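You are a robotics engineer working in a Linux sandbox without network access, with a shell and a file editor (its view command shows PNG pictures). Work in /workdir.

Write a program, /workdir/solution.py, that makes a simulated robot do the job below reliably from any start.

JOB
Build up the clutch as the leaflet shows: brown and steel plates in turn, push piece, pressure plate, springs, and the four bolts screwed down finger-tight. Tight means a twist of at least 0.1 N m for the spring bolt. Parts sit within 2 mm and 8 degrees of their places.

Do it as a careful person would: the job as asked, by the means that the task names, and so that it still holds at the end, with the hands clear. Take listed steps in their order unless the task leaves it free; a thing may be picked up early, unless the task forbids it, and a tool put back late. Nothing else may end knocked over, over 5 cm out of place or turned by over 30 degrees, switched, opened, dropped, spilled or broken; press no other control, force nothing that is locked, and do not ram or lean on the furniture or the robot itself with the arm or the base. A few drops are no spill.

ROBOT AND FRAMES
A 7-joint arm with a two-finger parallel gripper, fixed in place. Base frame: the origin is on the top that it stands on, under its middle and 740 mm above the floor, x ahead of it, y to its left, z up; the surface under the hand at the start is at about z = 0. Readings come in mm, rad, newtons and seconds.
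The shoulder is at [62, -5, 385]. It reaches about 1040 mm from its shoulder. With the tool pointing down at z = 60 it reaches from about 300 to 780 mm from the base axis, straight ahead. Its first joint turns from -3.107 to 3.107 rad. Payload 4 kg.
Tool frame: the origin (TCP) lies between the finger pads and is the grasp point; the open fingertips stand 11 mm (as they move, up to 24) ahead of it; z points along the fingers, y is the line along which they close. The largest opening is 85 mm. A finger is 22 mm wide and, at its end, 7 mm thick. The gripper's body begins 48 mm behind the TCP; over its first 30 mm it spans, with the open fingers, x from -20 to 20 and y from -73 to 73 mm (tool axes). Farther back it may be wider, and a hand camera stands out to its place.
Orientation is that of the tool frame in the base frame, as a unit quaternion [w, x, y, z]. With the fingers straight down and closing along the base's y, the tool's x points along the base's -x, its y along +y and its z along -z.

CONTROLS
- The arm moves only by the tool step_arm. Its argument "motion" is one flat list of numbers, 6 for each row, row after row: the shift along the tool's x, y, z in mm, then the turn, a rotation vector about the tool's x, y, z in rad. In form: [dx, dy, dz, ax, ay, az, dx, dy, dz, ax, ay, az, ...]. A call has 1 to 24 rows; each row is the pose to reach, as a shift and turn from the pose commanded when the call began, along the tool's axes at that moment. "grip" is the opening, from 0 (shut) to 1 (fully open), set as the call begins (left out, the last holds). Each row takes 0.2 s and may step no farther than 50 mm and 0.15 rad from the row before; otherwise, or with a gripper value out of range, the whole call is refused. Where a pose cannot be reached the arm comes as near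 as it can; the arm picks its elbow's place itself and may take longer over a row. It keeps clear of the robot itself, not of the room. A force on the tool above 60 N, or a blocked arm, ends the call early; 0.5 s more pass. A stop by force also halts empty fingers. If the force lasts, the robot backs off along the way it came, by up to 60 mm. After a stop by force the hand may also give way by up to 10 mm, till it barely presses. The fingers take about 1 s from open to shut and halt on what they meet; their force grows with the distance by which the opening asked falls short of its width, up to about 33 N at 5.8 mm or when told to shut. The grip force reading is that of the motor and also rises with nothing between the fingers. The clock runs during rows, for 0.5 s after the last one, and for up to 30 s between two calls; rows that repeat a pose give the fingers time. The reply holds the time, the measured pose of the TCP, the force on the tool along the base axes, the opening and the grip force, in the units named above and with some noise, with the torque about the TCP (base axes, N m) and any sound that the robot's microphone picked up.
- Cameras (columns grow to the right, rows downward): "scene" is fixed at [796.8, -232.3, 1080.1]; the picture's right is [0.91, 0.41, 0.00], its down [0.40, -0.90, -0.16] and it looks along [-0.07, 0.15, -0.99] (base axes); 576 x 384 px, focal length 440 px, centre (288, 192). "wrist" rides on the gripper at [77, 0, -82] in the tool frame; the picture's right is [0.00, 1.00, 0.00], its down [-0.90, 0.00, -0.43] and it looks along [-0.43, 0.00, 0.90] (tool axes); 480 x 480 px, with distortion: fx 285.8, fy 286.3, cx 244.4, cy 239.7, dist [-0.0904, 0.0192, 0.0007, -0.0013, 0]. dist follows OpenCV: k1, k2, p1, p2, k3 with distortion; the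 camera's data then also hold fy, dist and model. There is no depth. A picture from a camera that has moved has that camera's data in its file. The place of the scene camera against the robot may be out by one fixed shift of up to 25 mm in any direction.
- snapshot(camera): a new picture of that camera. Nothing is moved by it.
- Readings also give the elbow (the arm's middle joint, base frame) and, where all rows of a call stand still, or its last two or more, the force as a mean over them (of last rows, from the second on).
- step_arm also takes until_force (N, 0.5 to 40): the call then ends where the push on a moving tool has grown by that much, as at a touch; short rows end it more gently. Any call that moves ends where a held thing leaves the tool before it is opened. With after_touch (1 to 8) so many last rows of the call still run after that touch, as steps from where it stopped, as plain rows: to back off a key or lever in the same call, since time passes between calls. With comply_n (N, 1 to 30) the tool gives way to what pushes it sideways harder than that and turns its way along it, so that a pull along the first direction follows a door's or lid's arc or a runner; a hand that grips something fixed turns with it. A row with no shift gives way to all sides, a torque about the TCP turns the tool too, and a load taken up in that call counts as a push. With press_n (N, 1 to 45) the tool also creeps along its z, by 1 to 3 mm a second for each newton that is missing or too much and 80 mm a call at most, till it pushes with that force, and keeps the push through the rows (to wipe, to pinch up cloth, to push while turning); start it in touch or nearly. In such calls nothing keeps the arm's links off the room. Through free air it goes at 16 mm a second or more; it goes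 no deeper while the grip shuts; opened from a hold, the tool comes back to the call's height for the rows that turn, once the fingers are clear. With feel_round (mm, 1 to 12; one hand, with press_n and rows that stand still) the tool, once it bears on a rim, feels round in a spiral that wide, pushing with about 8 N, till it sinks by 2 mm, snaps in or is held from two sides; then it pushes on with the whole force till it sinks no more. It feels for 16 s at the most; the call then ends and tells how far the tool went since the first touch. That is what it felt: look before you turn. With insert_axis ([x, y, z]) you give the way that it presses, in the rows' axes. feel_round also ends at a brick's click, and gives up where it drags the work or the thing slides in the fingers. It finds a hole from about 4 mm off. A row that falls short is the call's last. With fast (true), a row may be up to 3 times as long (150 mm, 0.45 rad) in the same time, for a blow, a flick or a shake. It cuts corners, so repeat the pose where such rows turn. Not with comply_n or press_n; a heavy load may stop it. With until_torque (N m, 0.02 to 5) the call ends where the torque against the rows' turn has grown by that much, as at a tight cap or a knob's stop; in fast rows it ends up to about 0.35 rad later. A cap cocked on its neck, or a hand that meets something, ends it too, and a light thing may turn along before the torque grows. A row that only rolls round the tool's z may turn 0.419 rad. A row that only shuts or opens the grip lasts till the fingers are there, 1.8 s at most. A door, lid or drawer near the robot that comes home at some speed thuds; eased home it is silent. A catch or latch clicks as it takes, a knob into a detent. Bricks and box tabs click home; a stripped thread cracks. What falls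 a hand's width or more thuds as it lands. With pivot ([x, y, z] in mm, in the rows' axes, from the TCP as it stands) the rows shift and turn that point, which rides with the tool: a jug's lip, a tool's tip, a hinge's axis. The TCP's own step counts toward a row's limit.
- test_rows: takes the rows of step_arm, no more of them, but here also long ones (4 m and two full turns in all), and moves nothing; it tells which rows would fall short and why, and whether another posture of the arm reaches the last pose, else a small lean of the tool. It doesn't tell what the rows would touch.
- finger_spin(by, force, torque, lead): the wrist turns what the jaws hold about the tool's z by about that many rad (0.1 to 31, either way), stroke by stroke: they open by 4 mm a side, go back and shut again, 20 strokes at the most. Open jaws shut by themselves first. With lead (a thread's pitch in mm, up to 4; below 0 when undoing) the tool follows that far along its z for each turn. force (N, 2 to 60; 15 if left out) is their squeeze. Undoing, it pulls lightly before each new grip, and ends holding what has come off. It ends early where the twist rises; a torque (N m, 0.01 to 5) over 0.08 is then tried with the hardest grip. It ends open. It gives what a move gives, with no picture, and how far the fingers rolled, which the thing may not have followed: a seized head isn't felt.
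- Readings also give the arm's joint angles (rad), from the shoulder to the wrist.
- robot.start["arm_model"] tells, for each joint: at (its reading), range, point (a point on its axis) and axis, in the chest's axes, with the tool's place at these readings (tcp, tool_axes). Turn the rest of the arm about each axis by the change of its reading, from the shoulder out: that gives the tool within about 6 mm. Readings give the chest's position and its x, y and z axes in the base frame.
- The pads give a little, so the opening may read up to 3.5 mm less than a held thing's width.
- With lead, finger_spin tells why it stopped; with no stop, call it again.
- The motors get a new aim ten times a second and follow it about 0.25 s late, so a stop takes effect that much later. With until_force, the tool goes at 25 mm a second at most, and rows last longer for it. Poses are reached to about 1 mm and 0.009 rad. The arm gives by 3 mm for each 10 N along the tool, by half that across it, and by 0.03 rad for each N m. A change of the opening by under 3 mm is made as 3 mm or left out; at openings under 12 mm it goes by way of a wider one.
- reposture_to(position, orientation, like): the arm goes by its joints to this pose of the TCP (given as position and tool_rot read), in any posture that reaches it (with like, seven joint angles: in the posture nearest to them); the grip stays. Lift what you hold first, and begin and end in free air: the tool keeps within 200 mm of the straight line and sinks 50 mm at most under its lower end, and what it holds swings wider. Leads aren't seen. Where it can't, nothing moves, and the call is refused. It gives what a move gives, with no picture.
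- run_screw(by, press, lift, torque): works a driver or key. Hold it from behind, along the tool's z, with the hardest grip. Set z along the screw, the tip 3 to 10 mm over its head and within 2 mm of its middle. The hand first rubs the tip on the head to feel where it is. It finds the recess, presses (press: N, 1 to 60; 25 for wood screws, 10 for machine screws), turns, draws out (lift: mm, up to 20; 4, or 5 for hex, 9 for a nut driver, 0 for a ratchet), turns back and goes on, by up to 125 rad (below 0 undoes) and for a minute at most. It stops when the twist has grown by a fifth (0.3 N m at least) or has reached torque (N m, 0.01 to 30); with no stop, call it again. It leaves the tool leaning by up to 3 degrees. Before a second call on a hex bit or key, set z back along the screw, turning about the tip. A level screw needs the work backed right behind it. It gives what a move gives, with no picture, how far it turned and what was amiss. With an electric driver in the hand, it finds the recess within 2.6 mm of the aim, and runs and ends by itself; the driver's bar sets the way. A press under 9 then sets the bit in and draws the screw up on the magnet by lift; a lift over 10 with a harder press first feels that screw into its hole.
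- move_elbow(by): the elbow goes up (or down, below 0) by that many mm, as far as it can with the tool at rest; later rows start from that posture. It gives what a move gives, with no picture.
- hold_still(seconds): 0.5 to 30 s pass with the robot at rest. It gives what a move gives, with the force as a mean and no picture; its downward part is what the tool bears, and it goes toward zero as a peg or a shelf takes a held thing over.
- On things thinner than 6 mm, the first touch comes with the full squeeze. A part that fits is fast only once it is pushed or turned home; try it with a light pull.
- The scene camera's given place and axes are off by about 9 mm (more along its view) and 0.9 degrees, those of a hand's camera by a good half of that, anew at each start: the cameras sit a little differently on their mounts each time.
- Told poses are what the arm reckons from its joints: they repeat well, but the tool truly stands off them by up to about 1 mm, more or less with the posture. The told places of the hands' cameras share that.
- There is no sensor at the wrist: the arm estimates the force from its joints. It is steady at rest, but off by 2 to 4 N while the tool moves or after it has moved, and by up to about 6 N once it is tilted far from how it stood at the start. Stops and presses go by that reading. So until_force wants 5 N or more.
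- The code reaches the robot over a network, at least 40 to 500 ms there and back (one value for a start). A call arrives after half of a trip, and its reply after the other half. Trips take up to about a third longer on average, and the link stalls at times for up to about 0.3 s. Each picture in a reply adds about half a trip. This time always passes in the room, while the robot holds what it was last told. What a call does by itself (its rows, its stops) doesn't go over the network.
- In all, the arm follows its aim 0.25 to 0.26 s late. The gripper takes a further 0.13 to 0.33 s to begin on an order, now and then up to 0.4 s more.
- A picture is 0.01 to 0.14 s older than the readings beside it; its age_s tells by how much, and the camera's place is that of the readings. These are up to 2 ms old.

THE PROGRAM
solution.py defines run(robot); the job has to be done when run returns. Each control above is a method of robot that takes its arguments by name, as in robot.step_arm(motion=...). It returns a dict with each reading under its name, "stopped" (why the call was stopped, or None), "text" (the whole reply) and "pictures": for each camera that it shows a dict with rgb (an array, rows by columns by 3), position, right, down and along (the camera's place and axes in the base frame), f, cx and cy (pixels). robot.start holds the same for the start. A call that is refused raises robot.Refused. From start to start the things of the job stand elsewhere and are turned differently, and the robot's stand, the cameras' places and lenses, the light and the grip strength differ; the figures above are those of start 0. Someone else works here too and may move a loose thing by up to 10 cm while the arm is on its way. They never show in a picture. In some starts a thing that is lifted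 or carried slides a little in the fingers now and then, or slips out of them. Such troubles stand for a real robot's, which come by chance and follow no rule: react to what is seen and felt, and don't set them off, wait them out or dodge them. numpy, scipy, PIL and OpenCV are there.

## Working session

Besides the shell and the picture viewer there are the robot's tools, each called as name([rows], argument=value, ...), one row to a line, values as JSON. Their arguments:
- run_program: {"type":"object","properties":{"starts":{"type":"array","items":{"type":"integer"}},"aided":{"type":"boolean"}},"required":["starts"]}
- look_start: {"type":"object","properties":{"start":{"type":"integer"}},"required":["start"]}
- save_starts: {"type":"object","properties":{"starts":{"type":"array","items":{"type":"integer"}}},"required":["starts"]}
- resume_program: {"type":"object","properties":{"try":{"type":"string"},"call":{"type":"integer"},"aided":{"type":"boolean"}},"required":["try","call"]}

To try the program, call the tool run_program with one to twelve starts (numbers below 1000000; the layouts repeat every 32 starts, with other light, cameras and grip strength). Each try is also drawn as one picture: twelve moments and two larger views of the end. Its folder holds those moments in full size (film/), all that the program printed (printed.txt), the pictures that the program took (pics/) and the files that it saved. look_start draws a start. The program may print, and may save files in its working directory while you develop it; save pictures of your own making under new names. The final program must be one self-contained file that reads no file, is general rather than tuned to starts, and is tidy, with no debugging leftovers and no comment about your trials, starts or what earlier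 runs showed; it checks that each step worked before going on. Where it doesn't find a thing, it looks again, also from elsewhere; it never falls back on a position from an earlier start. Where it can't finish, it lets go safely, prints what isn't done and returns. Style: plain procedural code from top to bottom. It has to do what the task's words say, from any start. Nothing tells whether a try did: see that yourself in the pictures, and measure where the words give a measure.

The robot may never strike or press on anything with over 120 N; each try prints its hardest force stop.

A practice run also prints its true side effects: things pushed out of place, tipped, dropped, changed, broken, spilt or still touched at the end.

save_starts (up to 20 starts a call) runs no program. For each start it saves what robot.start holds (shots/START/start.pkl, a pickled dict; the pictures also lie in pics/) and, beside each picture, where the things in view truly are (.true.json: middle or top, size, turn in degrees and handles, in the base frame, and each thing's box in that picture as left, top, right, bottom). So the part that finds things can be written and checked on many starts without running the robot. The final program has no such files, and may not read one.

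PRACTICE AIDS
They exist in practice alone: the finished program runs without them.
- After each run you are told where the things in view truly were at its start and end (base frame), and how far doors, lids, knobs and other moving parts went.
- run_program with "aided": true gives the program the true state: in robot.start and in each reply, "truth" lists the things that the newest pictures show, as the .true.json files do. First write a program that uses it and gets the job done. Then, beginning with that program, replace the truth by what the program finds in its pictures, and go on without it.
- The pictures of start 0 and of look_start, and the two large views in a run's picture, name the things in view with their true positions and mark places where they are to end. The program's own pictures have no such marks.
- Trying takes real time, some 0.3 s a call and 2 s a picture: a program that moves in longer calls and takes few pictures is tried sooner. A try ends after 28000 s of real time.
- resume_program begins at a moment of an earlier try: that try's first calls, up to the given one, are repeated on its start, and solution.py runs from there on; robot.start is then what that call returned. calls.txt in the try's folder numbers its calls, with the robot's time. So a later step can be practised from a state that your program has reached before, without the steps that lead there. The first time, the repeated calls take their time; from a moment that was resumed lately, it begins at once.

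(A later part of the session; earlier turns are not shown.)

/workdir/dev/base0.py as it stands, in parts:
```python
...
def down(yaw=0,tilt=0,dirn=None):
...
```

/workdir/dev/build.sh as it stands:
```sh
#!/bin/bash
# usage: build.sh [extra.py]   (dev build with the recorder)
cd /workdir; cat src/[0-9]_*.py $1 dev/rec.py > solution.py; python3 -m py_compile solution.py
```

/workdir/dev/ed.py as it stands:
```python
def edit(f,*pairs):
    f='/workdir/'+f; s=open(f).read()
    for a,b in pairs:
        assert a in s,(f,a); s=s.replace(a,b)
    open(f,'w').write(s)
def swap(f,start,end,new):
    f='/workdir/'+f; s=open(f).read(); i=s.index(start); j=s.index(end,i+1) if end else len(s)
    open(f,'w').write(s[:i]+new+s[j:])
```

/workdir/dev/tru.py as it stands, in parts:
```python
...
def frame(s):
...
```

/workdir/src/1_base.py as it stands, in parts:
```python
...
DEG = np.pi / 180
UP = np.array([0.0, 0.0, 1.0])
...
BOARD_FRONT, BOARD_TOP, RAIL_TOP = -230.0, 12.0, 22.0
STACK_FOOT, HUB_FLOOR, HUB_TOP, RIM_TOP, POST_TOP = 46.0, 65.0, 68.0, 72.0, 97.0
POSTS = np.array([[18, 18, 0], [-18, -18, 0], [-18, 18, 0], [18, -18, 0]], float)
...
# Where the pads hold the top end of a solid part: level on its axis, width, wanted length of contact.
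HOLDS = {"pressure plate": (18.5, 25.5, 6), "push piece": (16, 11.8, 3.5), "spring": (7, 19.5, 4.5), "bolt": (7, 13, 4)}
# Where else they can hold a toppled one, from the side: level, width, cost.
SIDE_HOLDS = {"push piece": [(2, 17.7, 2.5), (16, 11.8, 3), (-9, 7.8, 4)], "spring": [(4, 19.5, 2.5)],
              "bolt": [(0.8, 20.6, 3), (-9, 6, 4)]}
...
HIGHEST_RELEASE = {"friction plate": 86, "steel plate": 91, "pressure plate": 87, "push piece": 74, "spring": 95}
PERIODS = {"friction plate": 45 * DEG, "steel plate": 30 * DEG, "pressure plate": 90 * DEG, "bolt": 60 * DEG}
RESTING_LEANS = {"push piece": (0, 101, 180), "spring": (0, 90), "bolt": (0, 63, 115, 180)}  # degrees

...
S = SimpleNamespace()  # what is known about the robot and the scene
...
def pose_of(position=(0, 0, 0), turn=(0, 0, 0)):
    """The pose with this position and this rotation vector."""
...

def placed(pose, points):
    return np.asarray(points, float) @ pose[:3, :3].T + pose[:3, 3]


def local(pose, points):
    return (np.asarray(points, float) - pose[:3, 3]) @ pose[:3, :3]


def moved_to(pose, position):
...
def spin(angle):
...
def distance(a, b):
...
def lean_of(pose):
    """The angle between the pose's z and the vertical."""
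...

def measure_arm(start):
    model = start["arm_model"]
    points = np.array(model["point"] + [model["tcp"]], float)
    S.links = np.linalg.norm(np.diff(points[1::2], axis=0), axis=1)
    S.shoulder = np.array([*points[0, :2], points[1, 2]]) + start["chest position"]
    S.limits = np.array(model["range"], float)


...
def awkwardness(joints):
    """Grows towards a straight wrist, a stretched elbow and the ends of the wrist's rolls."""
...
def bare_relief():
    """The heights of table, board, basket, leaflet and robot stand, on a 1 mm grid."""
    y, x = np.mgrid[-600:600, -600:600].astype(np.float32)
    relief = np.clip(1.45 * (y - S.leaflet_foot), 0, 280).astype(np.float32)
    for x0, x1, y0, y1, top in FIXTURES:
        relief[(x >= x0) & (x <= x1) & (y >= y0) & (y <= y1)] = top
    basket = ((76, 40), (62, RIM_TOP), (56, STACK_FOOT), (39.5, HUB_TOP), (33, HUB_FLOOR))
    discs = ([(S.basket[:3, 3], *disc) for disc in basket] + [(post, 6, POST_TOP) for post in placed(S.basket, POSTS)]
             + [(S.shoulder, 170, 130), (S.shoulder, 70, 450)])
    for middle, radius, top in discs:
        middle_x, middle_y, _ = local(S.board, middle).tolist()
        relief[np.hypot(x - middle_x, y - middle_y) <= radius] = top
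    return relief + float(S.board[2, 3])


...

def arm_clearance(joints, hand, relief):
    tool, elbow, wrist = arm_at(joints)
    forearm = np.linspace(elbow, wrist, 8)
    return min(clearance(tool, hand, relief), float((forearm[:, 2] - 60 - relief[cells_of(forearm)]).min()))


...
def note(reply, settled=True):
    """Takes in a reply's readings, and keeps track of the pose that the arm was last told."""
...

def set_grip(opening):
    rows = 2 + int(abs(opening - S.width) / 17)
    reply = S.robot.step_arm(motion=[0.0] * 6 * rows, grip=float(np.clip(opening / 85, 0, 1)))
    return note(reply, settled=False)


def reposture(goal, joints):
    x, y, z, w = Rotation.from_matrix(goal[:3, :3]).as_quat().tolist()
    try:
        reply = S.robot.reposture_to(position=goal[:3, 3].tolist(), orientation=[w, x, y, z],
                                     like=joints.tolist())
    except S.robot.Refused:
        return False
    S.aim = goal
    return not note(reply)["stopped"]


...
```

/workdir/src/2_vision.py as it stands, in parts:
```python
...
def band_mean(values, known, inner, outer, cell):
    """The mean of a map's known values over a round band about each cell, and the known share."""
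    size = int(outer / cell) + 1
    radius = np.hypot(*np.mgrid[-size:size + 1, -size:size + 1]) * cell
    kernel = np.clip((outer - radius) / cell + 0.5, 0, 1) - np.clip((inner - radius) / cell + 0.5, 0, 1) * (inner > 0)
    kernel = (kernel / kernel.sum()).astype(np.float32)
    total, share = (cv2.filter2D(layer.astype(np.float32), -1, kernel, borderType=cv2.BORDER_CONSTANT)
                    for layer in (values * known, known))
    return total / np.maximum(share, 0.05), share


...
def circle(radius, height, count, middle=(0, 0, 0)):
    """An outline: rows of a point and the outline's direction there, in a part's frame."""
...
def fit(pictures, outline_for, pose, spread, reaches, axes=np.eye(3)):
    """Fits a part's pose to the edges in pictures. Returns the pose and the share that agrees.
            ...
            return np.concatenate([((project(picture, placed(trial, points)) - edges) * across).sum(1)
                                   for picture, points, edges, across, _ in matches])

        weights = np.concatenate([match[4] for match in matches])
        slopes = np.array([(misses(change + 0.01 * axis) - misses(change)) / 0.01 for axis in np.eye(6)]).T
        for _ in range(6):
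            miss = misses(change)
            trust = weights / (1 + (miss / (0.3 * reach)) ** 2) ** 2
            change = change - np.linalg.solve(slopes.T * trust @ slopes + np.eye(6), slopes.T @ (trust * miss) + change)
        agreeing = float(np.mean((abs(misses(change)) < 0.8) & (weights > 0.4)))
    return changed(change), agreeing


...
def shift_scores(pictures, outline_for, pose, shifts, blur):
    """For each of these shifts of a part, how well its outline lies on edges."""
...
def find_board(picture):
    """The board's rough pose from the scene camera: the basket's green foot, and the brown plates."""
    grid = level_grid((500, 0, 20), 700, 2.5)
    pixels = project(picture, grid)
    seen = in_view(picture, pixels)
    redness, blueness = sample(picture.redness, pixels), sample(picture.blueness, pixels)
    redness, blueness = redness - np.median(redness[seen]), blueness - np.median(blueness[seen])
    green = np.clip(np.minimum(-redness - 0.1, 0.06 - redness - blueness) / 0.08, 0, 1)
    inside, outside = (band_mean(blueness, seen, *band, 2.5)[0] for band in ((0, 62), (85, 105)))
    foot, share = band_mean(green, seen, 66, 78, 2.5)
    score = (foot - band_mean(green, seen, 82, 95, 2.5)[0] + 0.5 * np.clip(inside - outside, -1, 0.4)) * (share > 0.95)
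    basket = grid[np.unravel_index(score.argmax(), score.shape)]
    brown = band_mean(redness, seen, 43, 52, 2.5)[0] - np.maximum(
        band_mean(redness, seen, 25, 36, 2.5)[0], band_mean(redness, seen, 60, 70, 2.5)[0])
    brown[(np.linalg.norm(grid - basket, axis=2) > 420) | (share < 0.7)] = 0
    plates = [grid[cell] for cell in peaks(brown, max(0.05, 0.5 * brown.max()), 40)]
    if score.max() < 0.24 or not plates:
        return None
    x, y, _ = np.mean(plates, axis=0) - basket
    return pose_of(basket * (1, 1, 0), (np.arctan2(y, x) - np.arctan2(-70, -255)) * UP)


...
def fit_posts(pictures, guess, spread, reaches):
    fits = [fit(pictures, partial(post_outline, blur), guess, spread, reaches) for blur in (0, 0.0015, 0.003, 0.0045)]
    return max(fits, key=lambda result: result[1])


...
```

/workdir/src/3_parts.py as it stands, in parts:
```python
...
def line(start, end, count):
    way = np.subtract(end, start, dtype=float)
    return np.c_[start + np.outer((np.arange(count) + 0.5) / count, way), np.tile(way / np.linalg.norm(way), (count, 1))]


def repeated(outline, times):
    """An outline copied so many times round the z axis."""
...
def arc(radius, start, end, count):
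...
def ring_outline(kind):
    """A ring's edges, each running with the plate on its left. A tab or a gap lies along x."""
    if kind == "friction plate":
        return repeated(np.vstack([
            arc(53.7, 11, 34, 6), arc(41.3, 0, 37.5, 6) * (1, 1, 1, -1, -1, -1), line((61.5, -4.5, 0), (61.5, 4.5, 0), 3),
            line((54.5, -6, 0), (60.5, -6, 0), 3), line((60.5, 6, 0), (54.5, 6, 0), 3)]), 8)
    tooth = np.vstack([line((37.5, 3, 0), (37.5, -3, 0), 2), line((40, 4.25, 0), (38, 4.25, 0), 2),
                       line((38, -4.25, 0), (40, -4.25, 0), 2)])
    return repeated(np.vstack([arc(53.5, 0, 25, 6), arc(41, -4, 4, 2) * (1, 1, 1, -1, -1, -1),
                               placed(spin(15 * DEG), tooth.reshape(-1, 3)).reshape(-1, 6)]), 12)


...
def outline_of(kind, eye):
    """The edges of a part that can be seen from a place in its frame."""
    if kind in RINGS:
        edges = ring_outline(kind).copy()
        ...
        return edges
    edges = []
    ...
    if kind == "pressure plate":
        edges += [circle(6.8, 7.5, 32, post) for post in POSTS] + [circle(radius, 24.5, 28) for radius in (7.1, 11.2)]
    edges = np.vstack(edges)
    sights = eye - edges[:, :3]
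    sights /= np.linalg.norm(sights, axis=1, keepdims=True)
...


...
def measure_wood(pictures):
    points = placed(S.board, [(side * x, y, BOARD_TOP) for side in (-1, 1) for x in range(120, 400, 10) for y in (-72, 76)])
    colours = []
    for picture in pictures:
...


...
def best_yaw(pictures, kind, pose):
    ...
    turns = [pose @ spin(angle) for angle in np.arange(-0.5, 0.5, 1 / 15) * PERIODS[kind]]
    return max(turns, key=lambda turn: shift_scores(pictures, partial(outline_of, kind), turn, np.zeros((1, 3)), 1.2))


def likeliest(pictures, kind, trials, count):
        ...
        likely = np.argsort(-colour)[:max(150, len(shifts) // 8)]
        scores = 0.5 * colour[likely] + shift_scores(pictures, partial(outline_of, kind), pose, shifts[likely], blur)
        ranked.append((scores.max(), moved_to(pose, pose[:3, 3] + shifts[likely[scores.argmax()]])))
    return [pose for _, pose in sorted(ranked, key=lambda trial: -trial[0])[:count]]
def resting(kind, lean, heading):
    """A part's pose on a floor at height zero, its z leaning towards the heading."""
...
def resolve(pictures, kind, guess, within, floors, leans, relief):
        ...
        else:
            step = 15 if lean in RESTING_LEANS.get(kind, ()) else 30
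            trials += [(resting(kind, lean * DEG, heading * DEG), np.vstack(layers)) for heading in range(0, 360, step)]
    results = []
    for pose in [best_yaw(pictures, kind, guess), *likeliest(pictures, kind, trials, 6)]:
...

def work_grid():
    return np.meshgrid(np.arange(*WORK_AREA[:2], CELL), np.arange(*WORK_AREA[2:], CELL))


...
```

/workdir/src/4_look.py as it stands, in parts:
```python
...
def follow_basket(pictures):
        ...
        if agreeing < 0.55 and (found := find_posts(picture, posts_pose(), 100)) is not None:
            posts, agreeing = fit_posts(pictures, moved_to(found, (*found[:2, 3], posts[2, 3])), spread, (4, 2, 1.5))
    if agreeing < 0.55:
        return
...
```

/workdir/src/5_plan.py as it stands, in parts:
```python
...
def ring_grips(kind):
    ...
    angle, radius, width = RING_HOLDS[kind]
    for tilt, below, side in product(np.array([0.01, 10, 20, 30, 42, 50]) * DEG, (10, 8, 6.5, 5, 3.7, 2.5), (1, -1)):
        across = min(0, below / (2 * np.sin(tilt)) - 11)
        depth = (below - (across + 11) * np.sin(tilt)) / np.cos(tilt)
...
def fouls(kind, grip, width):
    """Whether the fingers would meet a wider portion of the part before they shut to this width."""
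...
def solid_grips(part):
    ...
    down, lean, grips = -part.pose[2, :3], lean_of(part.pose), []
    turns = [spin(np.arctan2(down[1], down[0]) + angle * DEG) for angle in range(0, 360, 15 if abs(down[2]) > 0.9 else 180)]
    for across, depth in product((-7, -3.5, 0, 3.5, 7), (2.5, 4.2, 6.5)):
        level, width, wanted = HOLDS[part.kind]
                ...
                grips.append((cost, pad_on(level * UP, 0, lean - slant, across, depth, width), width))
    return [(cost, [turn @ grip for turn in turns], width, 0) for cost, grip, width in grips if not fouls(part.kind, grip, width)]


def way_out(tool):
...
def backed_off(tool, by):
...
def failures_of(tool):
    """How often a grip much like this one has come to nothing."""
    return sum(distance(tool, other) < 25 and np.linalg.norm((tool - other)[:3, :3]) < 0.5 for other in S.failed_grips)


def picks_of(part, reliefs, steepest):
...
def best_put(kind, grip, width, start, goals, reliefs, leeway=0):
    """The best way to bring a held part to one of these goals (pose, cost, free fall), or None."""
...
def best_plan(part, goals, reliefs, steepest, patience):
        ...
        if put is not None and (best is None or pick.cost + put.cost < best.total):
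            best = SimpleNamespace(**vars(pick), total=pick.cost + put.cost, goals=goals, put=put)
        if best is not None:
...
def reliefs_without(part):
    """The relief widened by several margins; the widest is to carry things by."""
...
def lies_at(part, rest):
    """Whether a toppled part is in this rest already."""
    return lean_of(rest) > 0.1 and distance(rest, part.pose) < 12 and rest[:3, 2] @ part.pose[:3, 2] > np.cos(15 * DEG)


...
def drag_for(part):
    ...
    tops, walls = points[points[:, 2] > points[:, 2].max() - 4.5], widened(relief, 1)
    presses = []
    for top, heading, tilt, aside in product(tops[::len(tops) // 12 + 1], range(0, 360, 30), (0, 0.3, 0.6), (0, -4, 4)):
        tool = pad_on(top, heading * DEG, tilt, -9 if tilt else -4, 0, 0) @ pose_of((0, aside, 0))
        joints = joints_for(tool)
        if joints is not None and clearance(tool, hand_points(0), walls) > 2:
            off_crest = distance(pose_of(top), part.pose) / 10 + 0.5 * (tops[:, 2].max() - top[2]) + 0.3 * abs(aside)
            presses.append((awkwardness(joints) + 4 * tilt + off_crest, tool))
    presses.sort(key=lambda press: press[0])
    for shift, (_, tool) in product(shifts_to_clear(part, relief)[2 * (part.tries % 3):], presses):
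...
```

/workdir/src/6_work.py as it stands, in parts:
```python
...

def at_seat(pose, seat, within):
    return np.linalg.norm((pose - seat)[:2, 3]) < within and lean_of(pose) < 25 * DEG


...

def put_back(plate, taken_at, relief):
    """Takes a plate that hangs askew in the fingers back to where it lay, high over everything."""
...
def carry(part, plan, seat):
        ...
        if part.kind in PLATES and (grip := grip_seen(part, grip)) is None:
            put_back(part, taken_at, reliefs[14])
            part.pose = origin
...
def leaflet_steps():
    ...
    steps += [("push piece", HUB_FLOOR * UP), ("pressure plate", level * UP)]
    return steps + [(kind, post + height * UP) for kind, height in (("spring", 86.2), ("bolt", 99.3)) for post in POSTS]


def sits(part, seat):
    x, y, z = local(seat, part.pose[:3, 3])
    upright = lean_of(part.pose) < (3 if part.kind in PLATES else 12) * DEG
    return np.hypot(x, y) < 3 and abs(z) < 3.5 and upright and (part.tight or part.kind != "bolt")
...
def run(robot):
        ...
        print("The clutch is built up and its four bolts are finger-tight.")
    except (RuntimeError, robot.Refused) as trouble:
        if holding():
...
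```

```bash
cd /workdir; cat > /tmp/e.py <<'E'
exec(open('/workdir/dev/ed.py').read())
edit('src/1_base.py',
('''HOLDS = {"pressure plate": (18.5, 25.5, 6), "push piece": (16, 11.8, 3.5), "spring": (7, 19.5, 4.5), "bolt": (7, 13, 4)}
''','''HOLDS = {"pressure plate": (18.5, 25.5, 6), "push piece": (16, 11.8, 3.5),
         "spring": (7, 19.5, 4.5), "bolt": (7, 13, 4)}
'''),
('''PERIODS = {''','''# The turn after which a part looks the same, and the leans in degrees at which a small one comes to rest.
PERIODS = {'''),
('''(0, 63, 115, 180)}  # degrees''','''(0, 63, 115, 180)}'''),
('''    discs = ([(S.basket[:3, 3], *disc) for disc in basket] + [(post, 6, POST_TOP) for post in placed(S.basket, POSTS)]
             + [(S.shoulder, 170, 130), (S.shoulder, 70, 450)])
''','''    discs = [(S.basket[:3, 3], *disc) for disc in basket]
    discs += [(post, 6, POST_TOP) for post in placed(S.basket, POSTS)]
    discs += [(S.shoulder, 170, 130), (S.shoulder, 70, 450)]
'''),
('''def placed(pose, points):
''','''def placed(pose, points):
    """Points given in the pose's frame, as seen from outside it."""
'''),
('''def local(pose, points):
''','''def local(pose, points):
    """Points as seen in the pose's frame."""
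'''),
('''def measure_arm(start):
''','''def measure_arm(start):
    """Takes the arm's link lengths, shoulder and joint ranges from its model."""
'''),
('''def arm_clearance(joints, hand, relief):
''','''def arm_clearance(joints, hand, relief):
    """The same for hand and forearm, at these joint angles."""
'''),
('''def reposture(goal, joints):
''','''def reposture(goal, joints):
    """Goes to a pose by the joints, in about this posture. Tells if it got there."""
'''),
('''def set_grip(opening):
''','''def set_grip(opening):
    """Opens or shuts the fingers and waits for them."""
'''),
('''    reply = S.robot.step_arm(motion=[0.0] * 6 * rows, grip=float(np.clip(opening / 85, 0, 1)))
    return note(reply, settled=False)
''','''    note(S.robot.step_arm(motion=[0.0] * 6 * rows, grip=float(np.clip(opening / 85, 0, 1))), settled=False)
'''),
)
edit('src/2_vision.py',
('''    kernel = np.clip((outer - radius) / cell + 0.5, 0, 1) - np.clip((inner - radius) / cell + 0.5, 0, 1) * (inner > 0)
''','''    disc, hole = (np.clip((edge - radius) / cell + 0.5, 0, 1) for edge in (outer, inner))
    kernel = disc - hole * (inner > 0)
'''),
('''            change = change - np.linalg.solve(slopes.T * trust @ slopes + np.eye(6), slopes.T @ (trust * miss) + change)
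''','''            stiffness = slopes.T * trust @ slopes + np.eye(6)
            change = change - np.linalg.solve(stiffness, slopes.T @ (trust * miss) + change)
'''),
('''    score = (foot - band_mean(green, seen, 82, 95, 2.5)[0] + 0.5 * np.clip(inside - outside, -1, 0.4)) * (share > 0.95)
''','''    beyond = band_mean(green, seen, 82, 95, 2.5)[0]
    score = (foot - beyond + 0.5 * np.clip(inside - outside, -1, 0.4)) * (share > 0.95)
'''),
('''    fits = [fit(pictures, partial(post_outline, blur), guess, spread, reaches) for blur in (0, 0.0015, 0.003, 0.0045)]
''','''    """Fits the post tops to pictures of unknown sharpness. Returns their pose and the share that agrees."""
    fits = [fit(pictures, partial(post_outline, blur), guess, spread, reaches)
            for blur in (0, 0.0015, 0.003, 0.0045)]
'''),
)
edit('src/3_parts.py',
('''    return np.c_[start + np.outer((np.arange(count) + 0.5) / count, way), np.tile(way / np.linalg.norm(way), (count, 1))]
''','''    points = start + np.outer((np.arange(count) + 0.5) / count, way)
    return np.c_[points, np.tile(way / np.linalg.norm(way), (count, 1))]
'''),
('''        return repeated(np.vstack([
            arc(53.7, 11, 34, 6), arc(41.3, 0, 37.5, 6) * (1, 1, 1, -1, -1, -1), line((61.5, -4.5, 0), (61.5, 4.5, 0), 3),
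            line((54.5, -6, 0), (60.5, -6, 0), 3), line((60.5, 6, 0), (54.5, 6, 0), 3)]), 8)
''','''        tab = np.vstack([line((61.5, -4.5, 0), (61.5, 4.5, 0), 3), line((54.5, -6, 0), (60.5, -6, 0), 3),
                         line((60.5, 6, 0), (54.5, 6, 0), 3)])
        return repeated(np.vstack([arc(53.7, 11, 34, 6), arc(41.3, 0, 37.5, 6) * (1, 1, 1, -1, -1, -1), tab]), 8)
'''),
('''        edges += [circle(6.8, 7.5, 32, post) for post in POSTS] + [circle(radius, 24.5, 28) for radius in (7.1, 11.2)]
''','''        edges += [circle(6.8, 7.5, 32, post) for post in POSTS]
        edges += [circle(radius, 24.5, 28) for radius in (7.1, 11.2)]
'''),
('''    points = placed(S.board, [(side * x, y, BOARD_TOP) for side in (-1, 1) for x in range(120, 400, 10) for y in (-72, 76)])
''','''    """Takes the board's colour in this light from the bare strips beside the rails."""
    strips = product((-1, 1), range(120, 400, 10), (-72, 76))
    points = placed(S.board, [(side * x, y, BOARD_TOP) for side, x, y in strips])
'''),
('''    return max(turns, key=lambda turn: shift_scores(pictures, partial(outline_of, kind), turn, np.zeros((1, 3)), 1.2))
''','''    outline_for = partial(outline_of, kind)
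    return max(turns, key=lambda turn: shift_scores(pictures, outline_for, turn, np.zeros((1, 3)), 1.2))
'''),
('''        scores = 0.5 * colour[likely] + shift_scores(pictures, partial(outline_of, kind), pose, shifts[likely], blur)
''','''        edges = shift_scores(pictures, partial(outline_of, kind), pose, shifts[likely], blur)
        scores = 0.5 * colour[likely] + edges
'''),
('''            step = 15 if lean in RESTING_LEANS.get(kind, ()) else 30
            trials += [(resting(kind, lean * DEG, heading * DEG), np.vstack(layers)) for heading in range(0, 360, step)]
''','''            headings = np.arange(0, 360, 15 if lean in RESTING_LEANS.get(kind, ()) else 30) * DEG
            trials += [(resting(kind, lean * DEG, heading), np.vstack(layers)) for heading in headings]
'''),
('''def work_grid():
''','''def work_grid():
    """The x and y of the work area's cells, in the board frame."""
'''),
)
edit('src/4_look.py',
('''            posts, agreeing = fit_posts(pictures, moved_to(found, (*found[:2, 3], posts[2, 3])), spread, (4, 2, 1.5))
''','''            found[2, 3] = posts[2, 3]
            posts, agreeing = fit_posts(pictures, found, spread, (4, 2, 1.5))
'''),
)
edit('src/5_plan.py',
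('''    for tilt, below, side in product(np.array([0.01, 10, 20, 30, 42, 50]) * DEG, (10, 8, 6.5, 5, 3.7, 2.5), (1, -1)):
''','''    tilts = np.array([0.01, 10, 20, 30, 42, 50]) * DEG
    for tilt, below, side in product(tilts, (10, 8, 6.5, 5, 3.7, 2.5), (1, -1)):
'''),
('''    turns = [spin(np.arctan2(down[1], down[0]) + angle * DEG) for angle in range(0, 360, 15 if abs(down[2]) > 0.9 else 180)]
''','''    angles = np.arange(0, 360, 15 if abs(down[2]) > 0.9 else 180) * DEG
    turns = [spin(np.arctan2(down[1], down[0]) + angle) for angle in angles]
'''),
('''    return [(cost, [turn @ grip for turn in turns], width, 0) for cost, grip, width in grips if not fouls(part.kind, grip, width)]
''','''    return [(cost, [turn @ grip for turn in turns], width, 0)
            for cost, grip, width in grips if not fouls(part.kind, grip, width)]
'''),
('''    return sum(distance(tool, other) < 25 and np.linalg.norm((tool - other)[:3, :3]) < 0.5 for other in S.failed_grips)
''','''    return sum(distance(tool, other) < 25 and np.linalg.norm((tool - other)[:3, :3]) < 0.5
               for other in S.failed_grips)
'''),
('''    return lean_of(rest) > 0.1 and distance(rest, part.pose) < 12 and rest[:3, 2] @ part.pose[:3, 2] > np.cos(15 * DEG)
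''','''    alike = rest[:3, 2] @ part.pose[:3, 2] > np.cos(15 * DEG)
    return lean_of(rest) > 0.1 and distance(rest, part.pose) < 12 and alike
'''),
('''    presses = []
    for top, heading, tilt, aside in product(tops[::len(tops) // 12 + 1], range(0, 360, 30), (0, 0.3, 0.6), (0, -4, 4)):
''','''    some_tops, presses = tops[::len(tops) // 12 + 1], []
    for top, heading, tilt, aside in product(some_tops, range(0, 360, 30), (0, 0.3, 0.6), (0, -4, 4)):
'''),
('''            off_crest = distance(pose_of(top), part.pose) / 10 + 0.5 * (tops[:, 2].max() - top[2]) + 0.3 * abs(aside)
            presses.append((awkwardness(joints) + 4 * tilt + off_crest, tool))
''','''            off_crest = distance(pose_of(top), part.pose) / 10 + 0.5 * (tops[:, 2].max() - top[2])
            presses.append((awkwardness(joints) + 4 * tilt + off_crest + 0.3 * abs(aside), tool))
'''),
)
edit('src/6_work.py',
('''    return steps + [(kind, post + height * UP) for kind, height in (("spring", 86.2), ("bolt", 99.3)) for post in POSTS]
''','''    steps += [("spring", post + 86.2 * UP) for post in POSTS]
    return steps + [("bolt", post + 99.3 * UP) for post in POSTS]
'''),
('def put_back(plate, taken_at, relief):','def put_back(taken_at, relief):'),
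('put_back(part, taken_at, reliefs[14])','put_back(taken_at, reliefs[14])'),
('except (RuntimeError, robot.Refused) as trouble','except (RuntimeError, ValueError, robot.Refused) as trouble'),
('''def sits(part, seat):
''','''def sits(part, seat):
    """Whether a part was measured to be down on its seat and, if it is a bolt, felt to be tight."""
'''),
('''def at_seat(pose, seat, within):
''','''def at_seat(pose, seat, within):
    """Whether a part stands on or over its seat, at any height."""
'''),
)
E
python3 /tmp/e.py; grep -n "\.put\b" src/*.py dev/rec.py | cut -c1-160; awk 'length>116{print FILENAME":"FNR": "length}' src/*.py; dev/build.sh && echo ok; grep -n "set_grip(.*)\[" src/*.py
```

```text
dev/rec.py:49:    a=part.pose@pl.grip; b=pl.put.pose@pl.grip
dev/rec.py:50:    log(f' plan {"direct" if at_seat(pl.put.goal,seat,1) else "rest"} {pl.cost:.1f}+{pl.put.cost:.1f} w{pl.width}/{pl.opening} tilt {180-lean_of(a
ok
```

```bash
cd /workdir; cat > /tmp/e.py <<'E'
exec(open('/workdir/dev/ed.py').read())
edit('src/5_plan.py',(', goals=goals, put=put)',', goals=goals)'))
edit('dev/rec.py',("    a=part.pose@pl.grip; b=pl.put.pose@pl.grip","    pl.put=best_put(part.kind,pl.grip,pl.width,backed_off(part.pose@pl.grip,20),pl.goals,reliefs_without(part))\n    a=part.pose@pl.grip; b=pl.put.pose@pl.grip"))
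E
python3 /tmp/e.py; dev/build.sh && echo ok
```

```text
ok
```

run_program(starts=[39,47,50,51,53,54,55,58,60,61,62])

```text
start 39: the program ran to its end; ended at 1739 s after 656 calls; force stops 0; side effects: none; picture: runs/025_start39/film.png
truly, at the start (base frame, mm): friction plate middle [470.0, -38.0, 24.0], turned 0.0 degrees; steel clutch plate middle [830.0, -38.0, 23.0], turned 7.0 degrees; friction plate middle [320.0, -38.0, 24.0], turned 14.0 degrees; steel clutch plate middle [980.0, -38.0, 23.0], turned 21.0 degrees; friction plate middle [470.0, 118.0, 24.0], turned 28.0 degrees; steel clutch plate middle [980.0, 118.0, 23.0], turned 35.0 degrees; friction plate middle [320.0, 118.0, 24.0], turned 42.0 degrees; brass push piece middle [650.0, 0.0, 31.0], turned 0.0 degrees; pressure plate middle [830.0, 118.0, 34.0], turned 0.0 degrees; clutch spring middle [642.0, -60.0, 25.0], turned -77.0 degrees; clutch spring middle [743.0, 2.0, 25.0], turned 164.0 degrees; clutch spring middle [693.0, -64.0, 25.0], turned 66.0 degrees; clutch spring middle [749.0, 115.0, 25.0], turned 82.0 degrees; spring bolt middle [719.0, -134.0, 11.0], turned 144.0 degrees; spring bolt middle [556.0, -138.0, 13.0], turned -126.0 degrees; spring bolt middle [653.0, -134.0, 13.0], turned -167.0 degrees
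truly, at the end (base frame, mm): friction plate middle [651.0, 110.0, 48.0], turned 0.0 degrees; friction plate middle [650.0, 110.0, 58.0], turned 45.0 degrees; friction plate middle [650.0, 110.0, 64.0], turned 45.0 degrees; brass push piece middle [650.0, 109.0, 67.0], turned 0.0 degrees; pressure plate middle [650.0, 109.0, 77.0], turned 0.0 degrees; clutch spring middle [668.0, 127.0, 86.0], turned -72.0 degrees; clutch spring middle [632.0, 128.0, 86.0], turned -158.0 degrees; clutch spring middle [632.0, 92.0, 86.0], turned 75.0 degrees; clutch spring middle [668.0, 92.0, 86.0], turned 81.0 degrees; spring bolt middle [632.0, 92.0, 97.0], turned 130.0 degrees; spring bolt middle [632.0, 128.0, 97.0], turned -177.0 degrees; spring bolt middle [668.0, 128.0, 97.0], turned -159.0 degrees; spring bolt middle [668.0, 92.0, 97.0], turned -38.0 degrees; clutch basket middle [650.0, 110.0, 55.0], turned 0.0 degrees; clutch parts board middle [650.0, 40.0, 14.0], turned 0.0 degrees; clutch leaflet middle [771.0, 366.0, 133.0], turned 9.0 degrees
The clutch is built up and its four bolts are finger-tight.

start 47: the program ran to its end; ended at 1796 s after 686 calls; force stops 0; side effects: none; picture: runs/025_start47/film.png
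truly, at the start (base frame, mm): friction plate middle [470.0, -38.0, 24.0], turned 0.0 degrees; steel clutch plate middle [830.0, -38.0, 23.0], turned 7.0 degrees; friction plate middle [320.0, -38.0, 24.0], turned 14.0 degrees; steel clutch plate middle [980.0, -38.0, 23.0], turned 21.0 degrees; friction plate middle [470.0, 118.0, 24.0], turned 28.0 degrees; steel clutch plate middle [980.0, 118.0, 23.0], turned 35.0 degrees; friction plate middle [320.0, 118.0, 24.0], turned 42.0 degrees; brass push piece middle [594.0, 8.0, 30.0], turned 16.0 degrees; pressure plate middle [830.0, 118.0, 34.0], turned 0.0 degrees; clutch spring middle [575.0, -42.0, 25.0], turned 0.0 degrees; clutch spring middle [625.0, -42.0, 25.0], turned 50.0 degrees; clutch spring middle [675.0, -42.0, 25.0], turned 100.0 degrees; clutch spring middle [741.0, -57.0, 25.0], turned 105.0 degrees; spring bolt middle [650.0, -135.0, 13.0], turned 58.0 degrees; spring bolt middle [444.0, -137.0, 13.0], turned 145.0 degrees; spring bolt middle [565.0, -151.0, 11.0], turned -142.0 degrees
truly, at the end (base frame, mm): friction plate middle [650.0, 109.0, 53.0], turned 90.0 degrees; friction plate middle [650.0, 110.0, 58.0], turned 45.0 degrees; friction plate middle [650.0, 110.0, 64.0], turned 45.0 degrees; brass push piece middle [650.0, 109.0, 67.0], turned 25.0 degrees; pressure plate middle [650.0, 110.0, 77.0], turned -1.0 degrees; clutch spring middle [632.0, 128.0, 86.0], turned 14.0 degrees; clutch spring middle [668.0, 127.0, 86.0], turned 59.0 degrees; clutch spring middle [631.0, 92.0, 86.0], turned 110.0 degrees; clutch spring middle [668.0, 92.0, 86.0], turned 111.0 degrees; spring bolt middle [632.0, 92.0, 97.0], turned 73.0 degrees; spring bolt middle [668.0, 92.0, 97.0], turned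 152.0 degrees; spring bolt middle [668.0, 128.0, 97.0], turned 86.0 degrees; spring bolt middle [632.0, 128.0, 97.0], turned -11.0 degrees; clutch basket middle [650.0, 110.0, 55.0], turned 0.0 degrees; clutch parts board middle [650.0, 40.0, 14.0], turned 0.0 degrees; clutch leaflet middle [790.0, 355.0, 133.0], turned 10.0 degrees
The clutch is built up and its four bolts are finger-tight.

start 50: the program ran to its end; ended at 1814 s after 626 calls; force stops 0; side effects: none; picture: runs/025_start50/film.png
truly, at the start (base frame, mm): friction plate middle [470.0, -38.0, 24.0], turned 0.0 degrees; steel clutch plate middle [830.0, -38.0, 23.0], turned 7.0 degrees; friction plate middle [320.0, -38.0, 24.0], turned 14.0 degrees; steel clutch plate middle [980.0, -38.0, 23.0], turned 21.0 degrees; friction plate middle [470.0, 118.0, 24.0], turned 28.0 degrees; steel clutch plate middle [980.0, 118.0, 23.0], turned 35.0 degrees; friction plate middle [320.0, 118.0, 24.0], turned 42.0 degrees; brass push piece middle [692.0, 8.0, 30.0], turned 50.0 degrees; pressure plate middle [830.0, 118.0, 34.0], turned 0.0 degrees; clutch spring middle [575.0, -42.0, 25.0], turned 0.0 degrees; clutch spring middle [625.0, -42.0, 25.0], turned 50.0 degrees; clutch spring middle [675.0, -42.0, 25.0], turned 100.0 degrees; clutch spring middle [725.0, -42.0, 25.0], turned 150.0 degrees; spring bolt middle [590.0, -95.0, 27.0], turned 0.0 degrees; spring bolt middle [671.0, -140.0, 13.0], turned 82.0 degrees; spring bolt middle [670.0, -95.0, 27.0], turned 0.0 degrees
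truly, at the end (base frame, mm): friction plate middle [651.0, 110.0, 58.0], turned 45.0 degrees; friction plate middle [650.0, 110.0, 64.0], turned 45.0 degrees; brass push piece middle [650.0, 110.0, 67.0], turned 33.0 degrees; pressure plate middle [650.0, 110.0, 77.0], turned -90.0 degrees; clutch spring middle [669.0, 92.0, 86.0], turned -40.0 degrees; clutch spring middle [632.0, 92.0, 86.0], turned 52.0 degrees; clutch spring middle [668.0, 128.0, 86.0], turned 113.0 degrees; clutch spring middle [632.0, 128.0, 86.0], turned 169.0 degrees; spring bolt middle [668.0, 92.0, 97.0], turned -33.0 degrees; spring bolt middle [632.0, 92.0, 97.0], turned 73.0 degrees; spring bolt middle [668.0, 128.0, 97.0], turned 42.0 degrees; spring bolt middle [632.0, 128.0, 97.0], turned -28.0 degrees; clutch basket middle [650.0, 110.0, 55.0], turned 0.0 degrees; clutch parts board middle [650.0, 40.0, 14.0], turned 0.0 degrees; clutch leaflet middle [734.0, 370.0, 133.0], turned -1.0 degrees
The clutch is built up and its four bolts are finger-tight.

start 51: the program ran to its end; ended at 1672 s after 649 calls; force stops 0; side effects: none; picture: runs/025_start51/film.png
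truly, at the start (base frame, mm): friction plate middle [470.0, -38.0, 24.0], turned 0.0 degrees; steel clutch plate middle [830.0, -38.0, 23.0], turned 7.0 degrees; friction plate middle [320.0, -38.0, 24.0], turned 14.0 degrees; steel clutch plate middle [980.0, -38.0, 23.0], turned 21.0 degrees; friction plate middle [470.0, 118.0, 24.0], turned 28.0 degrees; steel clutch plate middle [980.0, 118.0, 23.0], turned 35.0 degrees; friction plate middle [320.0, 118.0, 24.0], turned 42.0 degrees; brass push piece middle [587.0, 8.0, 30.0], turned -28.0 degrees; pressure plate middle [830.0, 118.0, 34.0], turned 0.0 degrees; clutch spring middle [577.0, -32.0, 25.0], turned 4.0 degrees; clutch spring middle [747.0, -1.0, 25.0], turned -174.0 degrees; clutch spring middle [675.0, -42.0, 25.0], turned 100.0 degrees; clutch spring middle [714.0, -20.0, 25.0], turned -2.0 degrees; spring bolt middle [604.0, -131.0, 13.0], turned 93.0 degrees; spring bolt middle [520.0, -140.0, 13.0], turned -100.0 degrees; spring bolt middle [760.0, -128.0, 13.0], turned -48.0 degrees
truly, at the end (base frame, mm): friction plate middle [650.0, 109.0, 53.0], turned 90.0 degrees; friction plate middle [651.0, 110.0, 58.0], turned 45.0 degrees; friction plate middle [650.0, 110.0, 64.0], turned 45.0 degrees; brass push piece middle [650.0, 110.0, 67.0], turned -31.0 degrees; pressure plate middle [650.0, 110.0, 77.0], turned 0.0 degrees; clutch spring middle [632.0, 127.0, 86.0], turned 48.0 degrees; clutch spring middle [668.0, 90.0, 86.0], turned -136.0 degrees; clutch spring middle [668.0, 127.0, 86.0], turned 105.0 degrees; clutch spring middle [632.0, 91.0, 86.0], turned -8.0 degrees; spring bolt middle [668.0, 128.0, 97.0], turned 133.0 degrees; spring bolt middle [668.0, 92.0, 97.0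], turned -142.0 degrees; spring bolt middle [632.0, 128.0, 97.0], turned -87.0 degrees; spring bolt middle [632.0, 92.0, 97.0], turned -38.0 degrees; clutch basket middle [650.0, 110.0, 55.0], turned 0.0 degrees; clutch parts board middle [650.0, 40.0, 14.0], turned 0.0 degrees; clutch leaflet middle [740.0, 339.0, 133.0], turned 6.0 degrees
The clutch is built up and its four bolts are finger-tight.

start 53: the program ran to its end; ended at 1734 s after 630 calls; force stops 0; side effects: none; picture: runs/025_start53/film.png
truly, at the start (base frame, mm): friction plate middle [755.0, -65.0, 24.0], turned 135.0 degrees; steel clutch plate middle [501.0, 190.0, 23.0], turned 142.0 degrees; friction plate middle [861.0, -171.0, 24.0], turned 149.0 degrees; steel clutch plate middle [394.0, 296.0, 23.0], turned 156.0 degrees; friction plate middle [645.0, -175.0, 24.0], turned 163.0 degrees; steel clutch plate middle [284.0, 185.0, 23.0], turned 170.0 degrees; friction plate middle [751.0, -281.0, 24.0], turned 177.0 degrees; brass push piece middle [574.0, 64.0, 30.0], turned 130.0 degrees; pressure plate middle [390.0, 79.0, 34.0], turned 135.0 degrees; clutch spring middle [684.0, 12.0, 25.0], turned 135.0 degrees; clutch spring middle [660.0, 42.0, 25.0], turned -123.0 degrees; clutch spring middle [613.0, 83.0, 25.0], turned -125.0 degrees; clutch spring middle [545.0, 94.0, 25.0], turned 92.0 degrees; spring bolt middle [684.0, 142.0, 13.0], turned 136.0 degrees; spring bolt middle [778.0, 41.0, 13.0], turned -56.0 degrees; spring bolt middle [841.0, -24.0, 13.0], turned 110.0 degrees
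truly, at the end (base frame, mm): friction plate middle [523.0, -43.0, 64.0], turned -90.0 degrees; brass push piece middle [523.0, -42.0, 67.0], turned 167.0 degrees; pressure plate middle [524.0, -43.0, 77.0], turned 135.0 degrees; clutch spring middle [524.0, -68.0, 86.0], turned 126.0 degrees; clutch spring middle [549.0, -43.0, 86.0], turned -129.0 degrees; clutch spring middle [498.0, -43.0, 86.0], turned -136.0 degrees; clutch spring middle [524.0, -17.0, 86.0], turned 74.0 degrees; spring bolt middle [498.0, -42.0, 97.0], turned 155.0 degrees; spring bolt middle [523.0, -68.0, 97.0], turned -82.0 degrees; spring bolt middle [523.0, -17.0, 97.0], turned 163.0 degrees; spring bolt middle [549.0, -42.0, 97.0], turned -39.0 degrees; clutch basket middle [523.0, -42.0, 55.0], turned 135.0 degrees; clutch parts board middle [573.0, 7.0, 14.0], turned 135.0 degrees; clutch leaflet middle [327.0, -238.0, 133.0], turned 148.0 degrees
The clutch is built up and its four bolts are finger-tight.

start 54: the program ran to its end; ended at 2035 s after 693 calls; force stops 0; side effects: none; picture: runs/025_start54/film.png
truly, at the start (base frame, mm): friction plate middle [470.0, -38.0, 24.0], turned 0.0 degrees; steel clutch plate middle [830.0, -38.0, 23.0], turned 7.0 degrees; friction plate middle [320.0, -38.0, 24.0], turned 14.0 degrees; steel clutch plate middle [980.0, -38.0, 23.0], turned 21.0 degrees; friction plate middle [470.0, 118.0, 24.0], turned 28.0 degrees; steel clutch plate middle [980.0, 118.0, 23.0], turned 35.0 degrees; friction plate middle [320.0, 118.0, 24.0], turned 42.0 degrees; brass push piece middle [650.0, 0.0, 31.0], turned 0.0 degrees; pressure plate middle [830.0, 118.0, 34.0], turned 0.0 degrees; clutch spring middle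 [558.0, -65.0, 25.0], turned 144.0 degrees; clutch spring middle [724.0, -20.0, 25.0], turned 127.0 degrees; clutch spring middle [610.0, -44.0, 25.0], turned -20.0 degrees; clutch spring middle [751.0, 65.0, 25.0], turned 118.0 degrees; spring bolt middle [593.0, -139.0, 13.0], turned -136.0 degrees; spring bolt middle [441.0, -140.0, 13.0], turned 134.0 degrees; spring bolt middle [666.0, -152.0, 11.0], turned -133.0 degrees
truly, at the end (base frame, mm): friction plate middle [651.0, 110.0, 48.0], turned 0.0 degrees; friction plate middle [650.0, 110.0, 53.0], turned 89.0 degrees; friction plate middle [650.0, 110.0, 58.0], turned 45.0 degrees; friction plate middle [650.0, 110.0, 64.0], turned 45.0 degrees; brass push piece middle [650.0, 109.0, 67.0], turned 1.0 degrees; pressure plate middle [650.0, 110.0, 77.0], turned -1.0 degrees; clutch spring middle [632.0, 92.0, 86.0], turned 147.0 degrees; clutch spring middle [632.0, 128.0, 86.0], turned 135.0 degrees; clutch spring middle [668.0, 128.0, 86.0], turned -24.0 degrees; clutch spring middle [669.0, 92.0, 86.0], turned 129.0 degrees; spring bolt middle [632.0, 128.0, 97.0], turned 159.0 degrees; spring bolt middle [632.0, 92.0, 97.0], turned 130.0 degrees; spring bolt middle [668.0, 128.0, 97.0], turned 82.0 degrees; spring bolt middle [668.0, 92.0, 97.0], turned -167.0 degrees; clutch basket middle [650.0, 110.0, 55.0], turned 0.0 degrees; clutch parts board middle [650.0, 40.0, 14.0], turned 0.0 degrees
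The clutch is built up and its four bolts are finger-tight.

start 55: the program ran to its end; ended at 2119 s after 811 calls; force stops 0; side effects: none; picture: runs/025_start55/film.png
truly, at the start (base frame, mm): friction plate middle [755.0, -65.0, 24.0], turned 135.0 degrees; steel clutch plate middle [501.0, 190.0, 23.0], turned 142.0 degrees; friction plate middle [861.0, -171.0, 24.0], turned 149.0 degrees; steel clutch plate middle [394.0, 296.0, 23.0], turned 156.0 degrees; friction plate middle [645.0, -175.0, 24.0], turned 163.0 degrees; steel clutch plate middle [284.0, 185.0, 23.0], turned 170.0 degrees; friction plate middle [751.0, -281.0, 24.0], turned 177.0 degrees; brass push piece middle [601.0, 36.0, 31.0], turned 135.0 degrees; pressure plate middle [390.0, 79.0, 34.0], turned 135.0 degrees; clutch spring middle [684.0, 12.0, 25.0], turned 135.0 degrees; clutch spring middle [648.0, 48.0, 25.0], turned -175.0 degrees; clutch spring middle [613.0, 83.0, 25.0], turned -125.0 degrees; clutch spring middle [576.0, 107.0, 25.0], turned -42.0 degrees; spring bolt middle [651.0, 171.0, 13.0], turned 101.0 degrees; spring bolt middle [682.0, 89.0, 27.0], turned 135.0 degrees; spring bolt middle [774.0, 49.0, 13.0], turned 105.0 degrees
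truly, at the end (base frame, mm): friction plate middle [523.0, -43.0, 58.0], turned -180.0 degrees; friction plate middle [523.0, -42.0, 64.0], turned 180.0 degrees; brass push piece middle [524.0, -43.0, 67.0], turned 83.0 degrees; pressure plate middle [524.0, -42.0, 77.0], turned 135.0 degrees; clutch spring middle [523.0, -68.0, 86.0], turned 126.0 degrees; clutch spring middle [549.0, -43.0, 86.0], turned 167.0 degrees; clutch spring middle [498.0, -43.0, 86.0], turned -118.0 degrees; clutch spring middle [524.0, -17.0, 86.0], turned -55.0 degrees; spring bolt middle [523.0, -17.0, 97.0], turned 44.0 degrees; spring bolt middle [498.0, -42.0, 97.0], turned 161.0 degrees; spring bolt middle [523.0, -68.0, 97.0], turned 86.0 degrees; spring bolt middle [549.0, -42.0, 97.0], turned 15.0 degrees; clutch basket middle [523.0, -42.0, 55.0], turned 135.0 degrees; clutch parts board middle [573.0, 7.0, 14.0], turned 135.0 degrees; clutch leaflet middle [317.0, -176.0, 133.0], turned 133.0 degrees
The clutch is built up and its four bolts are finger-tight.

start 58: the program ran to its end; ended at 1775 s after 705 calls; force stops 0; side effects: none; picture: runs/025_start58/film.png
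truly, at the start (base frame, mm): friction plate middle [470.0, -38.0, 24.0], turned 0.0 degrees; steel clutch plate middle [830.0, -38.0, 23.0], turned 7.0 degrees; friction plate middle [320.0, -38.0, 24.0], turned 14.0 degrees; steel clutch plate middle [980.0, -38.0, 23.0], turned 21.0 degrees; friction plate middle [470.0, 118.0, 24.0], turned 28.0 degrees; steel clutch plate middle [980.0, 118.0, 23.0], turned 35.0 degrees; friction plate middle [320.0, 118.0, 24.0], turned 42.0 degrees; brass push piece middle [584.0, 2.0, 30.0], turned 42.0 degrees; pressure plate middle [830.0, 118.0, 34.0], turned 0.0 degrees; clutch spring middle [559.0, -66.0, 25.0], turned -8.0 degrees; clutch spring middle [625.0, -42.0, 25.0], turned 50.0 degrees; clutch spring middle [675.0, -42.0, 25.0], turned 100.0 degrees; clutch spring middle [725.0, -42.0, 25.0], turned 150.0 degrees; spring bolt middle [536.0, -135.0, 13.0], turned 179.0 degrees; spring bolt middle [630.0, -95.0, 27.0], turned 0.0 degrees; spring bolt middle [671.0, -124.0, 13.0], turned 144.0 degrees
truly, at the end (base frame, mm): friction plate middle [650.0, 110.0, 48.0], turned 0.0 degrees; friction plate middle [650.0, 110.0, 53.0], turned 90.0 degrees; friction plate middle [650.0, 110.0, 58.0], turned 45.0 degrees; friction plate middle [650.0, 110.0, 64.0], turned 44.0 degrees; brass push piece middle [650.0, 110.0, 67.0], turned 37.0 degrees; pressure plate middle [650.0, 110.0, 77.0], turned -1.0 degrees; clutch spring middle [668.0, 91.0, 86.0], turned -23.0 degrees; clutch spring middle [632.0, 92.0, 86.0], turned 55.0 degrees; clutch spring middle [668.0, 128.0, 86.0], turned 101.0 degrees; clutch spring middle [632.0, 128.0, 86.0], turned 171.0 degrees; spring bolt middle [632.0, 128.0, 97.0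], turned 172.0 degrees; spring bolt middle [668.0, 128.0, 97.0], turned 38.0 degrees; spring bolt middle [632.0, 92.0, 97.0], turned 158.0 degrees; spring bolt middle [668.0, 92.0, 97.0], turned 41.0 degrees; clutch basket middle [650.0, 110.0, 55.0], turned 0.0 degrees; clutch parts board middle [650.0, 40.0, 14.0], turned 0.0 degrees
The clutch is built up and its four bolts are finger-tight.

start 60: the program ran to its end; ended at 2334 s after 1047 calls; force stops 0; side effects: cl bolt on the floor; picture: runs/025_start60/film.png
truly, at the start (base frame, mm): friction plate middle [755.0, -65.0, 24.0], turned 135.0 degrees; steel clutch plate middle [501.0, 190.0, 23.0], turned 142.0 degrees; friction plate middle [861.0, -171.0, 24.0], turned 149.0 degrees; steel clutch plate middle [394.0, 296.0, 23.0], turned 156.0 degrees; friction plate middle [645.0, -175.0, 24.0], turned 163.0 degrees; steel clutch plate middle [284.0, 185.0, 23.0], turned 170.0 degrees; friction plate middle [751.0, -281.0, 24.0], turned 177.0 degrees; brass push piece middle [601.0, 36.0, 31.0], turned 135.0 degrees; pressure plate middle [390.0, 79.0, 34.0], turned 135.0 degrees; clutch spring middle [684.0, 12.0, 25.0], turned 135.0 degrees; clutch spring middle [552.0, 84.0, 25.0], turned -151.0 degrees; clutch spring middle [613.0, 83.0, 25.0], turned -125.0 degrees; clutch spring middle [670.0, 50.0, 25.0], turned -139.0 degrees; spring bolt middle [711.0, 60.0, 27.0], turned 135.0 degrees; spring bolt middle [617.0, 179.0, 25.0], turned 25.0 degrees; spring bolt middle [666.0, 147.0, 13.0], turned -27.0 degrees
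truly, at the end (base frame, mm): friction plate middle [523.0, -42.0, 64.0], turned 180.0 degrees; pressure plate middle [523.0, -42.0, 78.0], turned 134.0 degrees; clutch spring middle [524.0, -17.0, 86.0], turned -159.0 degrees; spring bolt middle [523.0, -68.0, 97.0], turned 107.0 degrees; spring bolt middle [549.0, -42.0, 97.0], turned -7.0 degrees; spring bolt middle [498.0, -42.0, 97.0], turned -68.0 degrees
Not finished: a bolt could not be brought to its seat. Still to be fitted: 1 x bolt.

start 61: the program ran to its end; ended at 1755 s after 648 calls; force stops 0; side effects: none; picture: runs/025_start61/film.png
truly, at the start (base frame, mm): friction plate middle [470.0, -38.0, 24.0], turned 0.0 degrees; steel clutch plate middle [830.0, -38.0, 23.0], turned 7.0 degrees; friction plate middle [320.0, -38.0, 24.0], turned 14.0 degrees; steel clutch plate middle [980.0, -38.0, 23.0], turned 21.0 degrees; friction plate middle [470.0, 118.0, 24.0], turned 28.0 degrees; steel clutch plate middle [980.0, 118.0, 23.0], turned 35.0 degrees; friction plate middle [320.0, 118.0, 24.0], turned 42.0 degrees; brass push piece middle [571.0, -2.0, 30.0], turned -69.0 degrees; pressure plate middle [830.0, 118.0, 34.0], turned 0.0 degrees; clutch spring middle [719.0, -47.0, 25.0], turned -153.0 degrees; clutch spring middle [625.0, -42.0, 25.0], turned 50.0 degrees; clutch spring middle [675.0, -42.0, 25.0], turned 100.0 degrees; clutch spring middle [712.0, -1.0, 25.0], turned -104.0 degrees; spring bolt middle [607.0, -139.0, 13.0], turned -32.0 degrees; spring bolt middle [666.0, -138.0, 13.0], turned -175.0 degrees; spring bolt middle [711.0, -135.0, 13.0], turned -129.0 degrees
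truly, at the end (base frame, mm): friction plate middle [650.0, 110.0, 48.0], turned 0.0 degrees; friction plate middle [650.0, 110.0, 58.0], turned 45.0 degrees; friction plate middle [650.0, 109.0, 64.0], turned 45.0 degrees; brass push piece middle [650.0, 110.0, 67.0], turned -69.0 degrees; pressure plate middle [650.0, 110.0, 77.0], turned -1.0 degrees; clutch spring middle [632.0, 127.0, 86.0], turned -141.0 degrees; clutch spring middle [632.0, 91.0, 86.0], turned 56.0 degrees; clutch spring middle [668.0, 127.0, 86.0], turned 101.0 degrees; clutch spring middle [668.0, 92.0, 86.0], turned -115.0 degrees; spring bolt middle [632.0, 92.0, 97.0], turned -61.0 degrees; spring bolt middle [668.0, 128.0, 97.0], turned -132.0 degrees; spring bolt middle [632.0, 128.0, 97.0], turned -146.0 degrees; spring bolt middle [668.0, 92.0, 97.0], turned -152.0 degrees; clutch basket middle [650.0, 110.0, 55.0], turned 0.0 degrees; clutch parts board middle [650.0, 40.0, 14.0], turned 0.0 degrees; clutch leaflet middle [773.0, 374.0, 133.0], turned -5.0 degrees
The clutch is built up and its four bolts are finger-tight.

start 62: the program ran to its end; ended at 2109 s after 679 calls; force stops 0; side effects: none; picture: runs/025_start62/film.png
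truly, at the start (base frame, mm): friction plate middle [470.0, -38.0, 24.0], turned 0.0 degrees; steel clutch plate middle [830.0, -38.0, 23.0], turned 7.0 degrees; friction plate middle [320.0, -38.0, 24.0], turned 14.0 degrees; steel clutch plate middle [980.0, -38.0, 23.0], turned 21.0 degrees; friction plate middle [470.0, 118.0, 24.0], turned 28.0 degrees; steel clutch plate middle [980.0, 118.0, 23.0], turned 35.0 degrees; friction plate middle [320.0, 118.0, 24.0], turned 42.0 degrees; brass push piece middle [680.0, -2.0, 30.0], turned 50.0 degrees; pressure plate middle [830.0, 118.0, 34.0], turned 0.0 degrees; clutch spring middle [575.0, -42.0, 25.0], turned 0.0 degrees; clutch spring middle [717.0, 6.0, 25.0], turned 7.0 degrees; clutch spring middle [675.0, -42.0, 25.0], turned 100.0 degrees; clutch spring middle [725.0, -42.0, 25.0], turned 150.0 degrees; spring bolt middle [561.0, -111.0, 26.0], turned 44.0 degrees; spring bolt middle [726.0, -130.0, 13.0], turned 175.0 degrees; spring bolt middle [605.0, -138.0, 13.0], turned -33.0 degrees
truly, at the end (base frame, mm): friction plate middle [650.0, 110.0, 48.0], turned 0.0 degrees; friction plate middle [650.0, 110.0, 53.0], turned 90.0 degrees; friction plate middle [650.0, 110.0, 58.0], turned 45.0 degrees; friction plate middle [650.0, 110.0, 64.0], turned 44.0 degrees; brass push piece middle [650.0, 110.0, 67.0], turned 51.0 degrees; pressure plate middle [650.0, 110.0, 77.0], turned -1.0 degrees; clutch spring middle [632.0, 92.0, 86.0], turned 11.0 degrees; clutch spring middle [668.0, 92.0, 86.0], turned 65.0 degrees; clutch spring middle [632.0, 128.0, 86.0], turned 95.0 degrees; clutch spring middle [668.0, 128.0, 86.0], turned 156.0 degrees; spring bolt middle [632.0, 128.0, 97.0], turned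 38.0 degrees; spring bolt middle [632.0, 92.0, 97.0], turned -176.0 degrees; spring bolt middle [668.0, 128.0, 97.0], turned -21.0 degrees; spring bolt middle [668.0, 92.0, 97.0], turned 45.0 degrees; clutch basket middle [650.0, 110.0, 55.0], turned 0.0 degrees; clutch parts board middle [650.0, 40.0, 14.0], turned 0.0 degrees
The clutch is built up and its four bolts are finger-tight.
```

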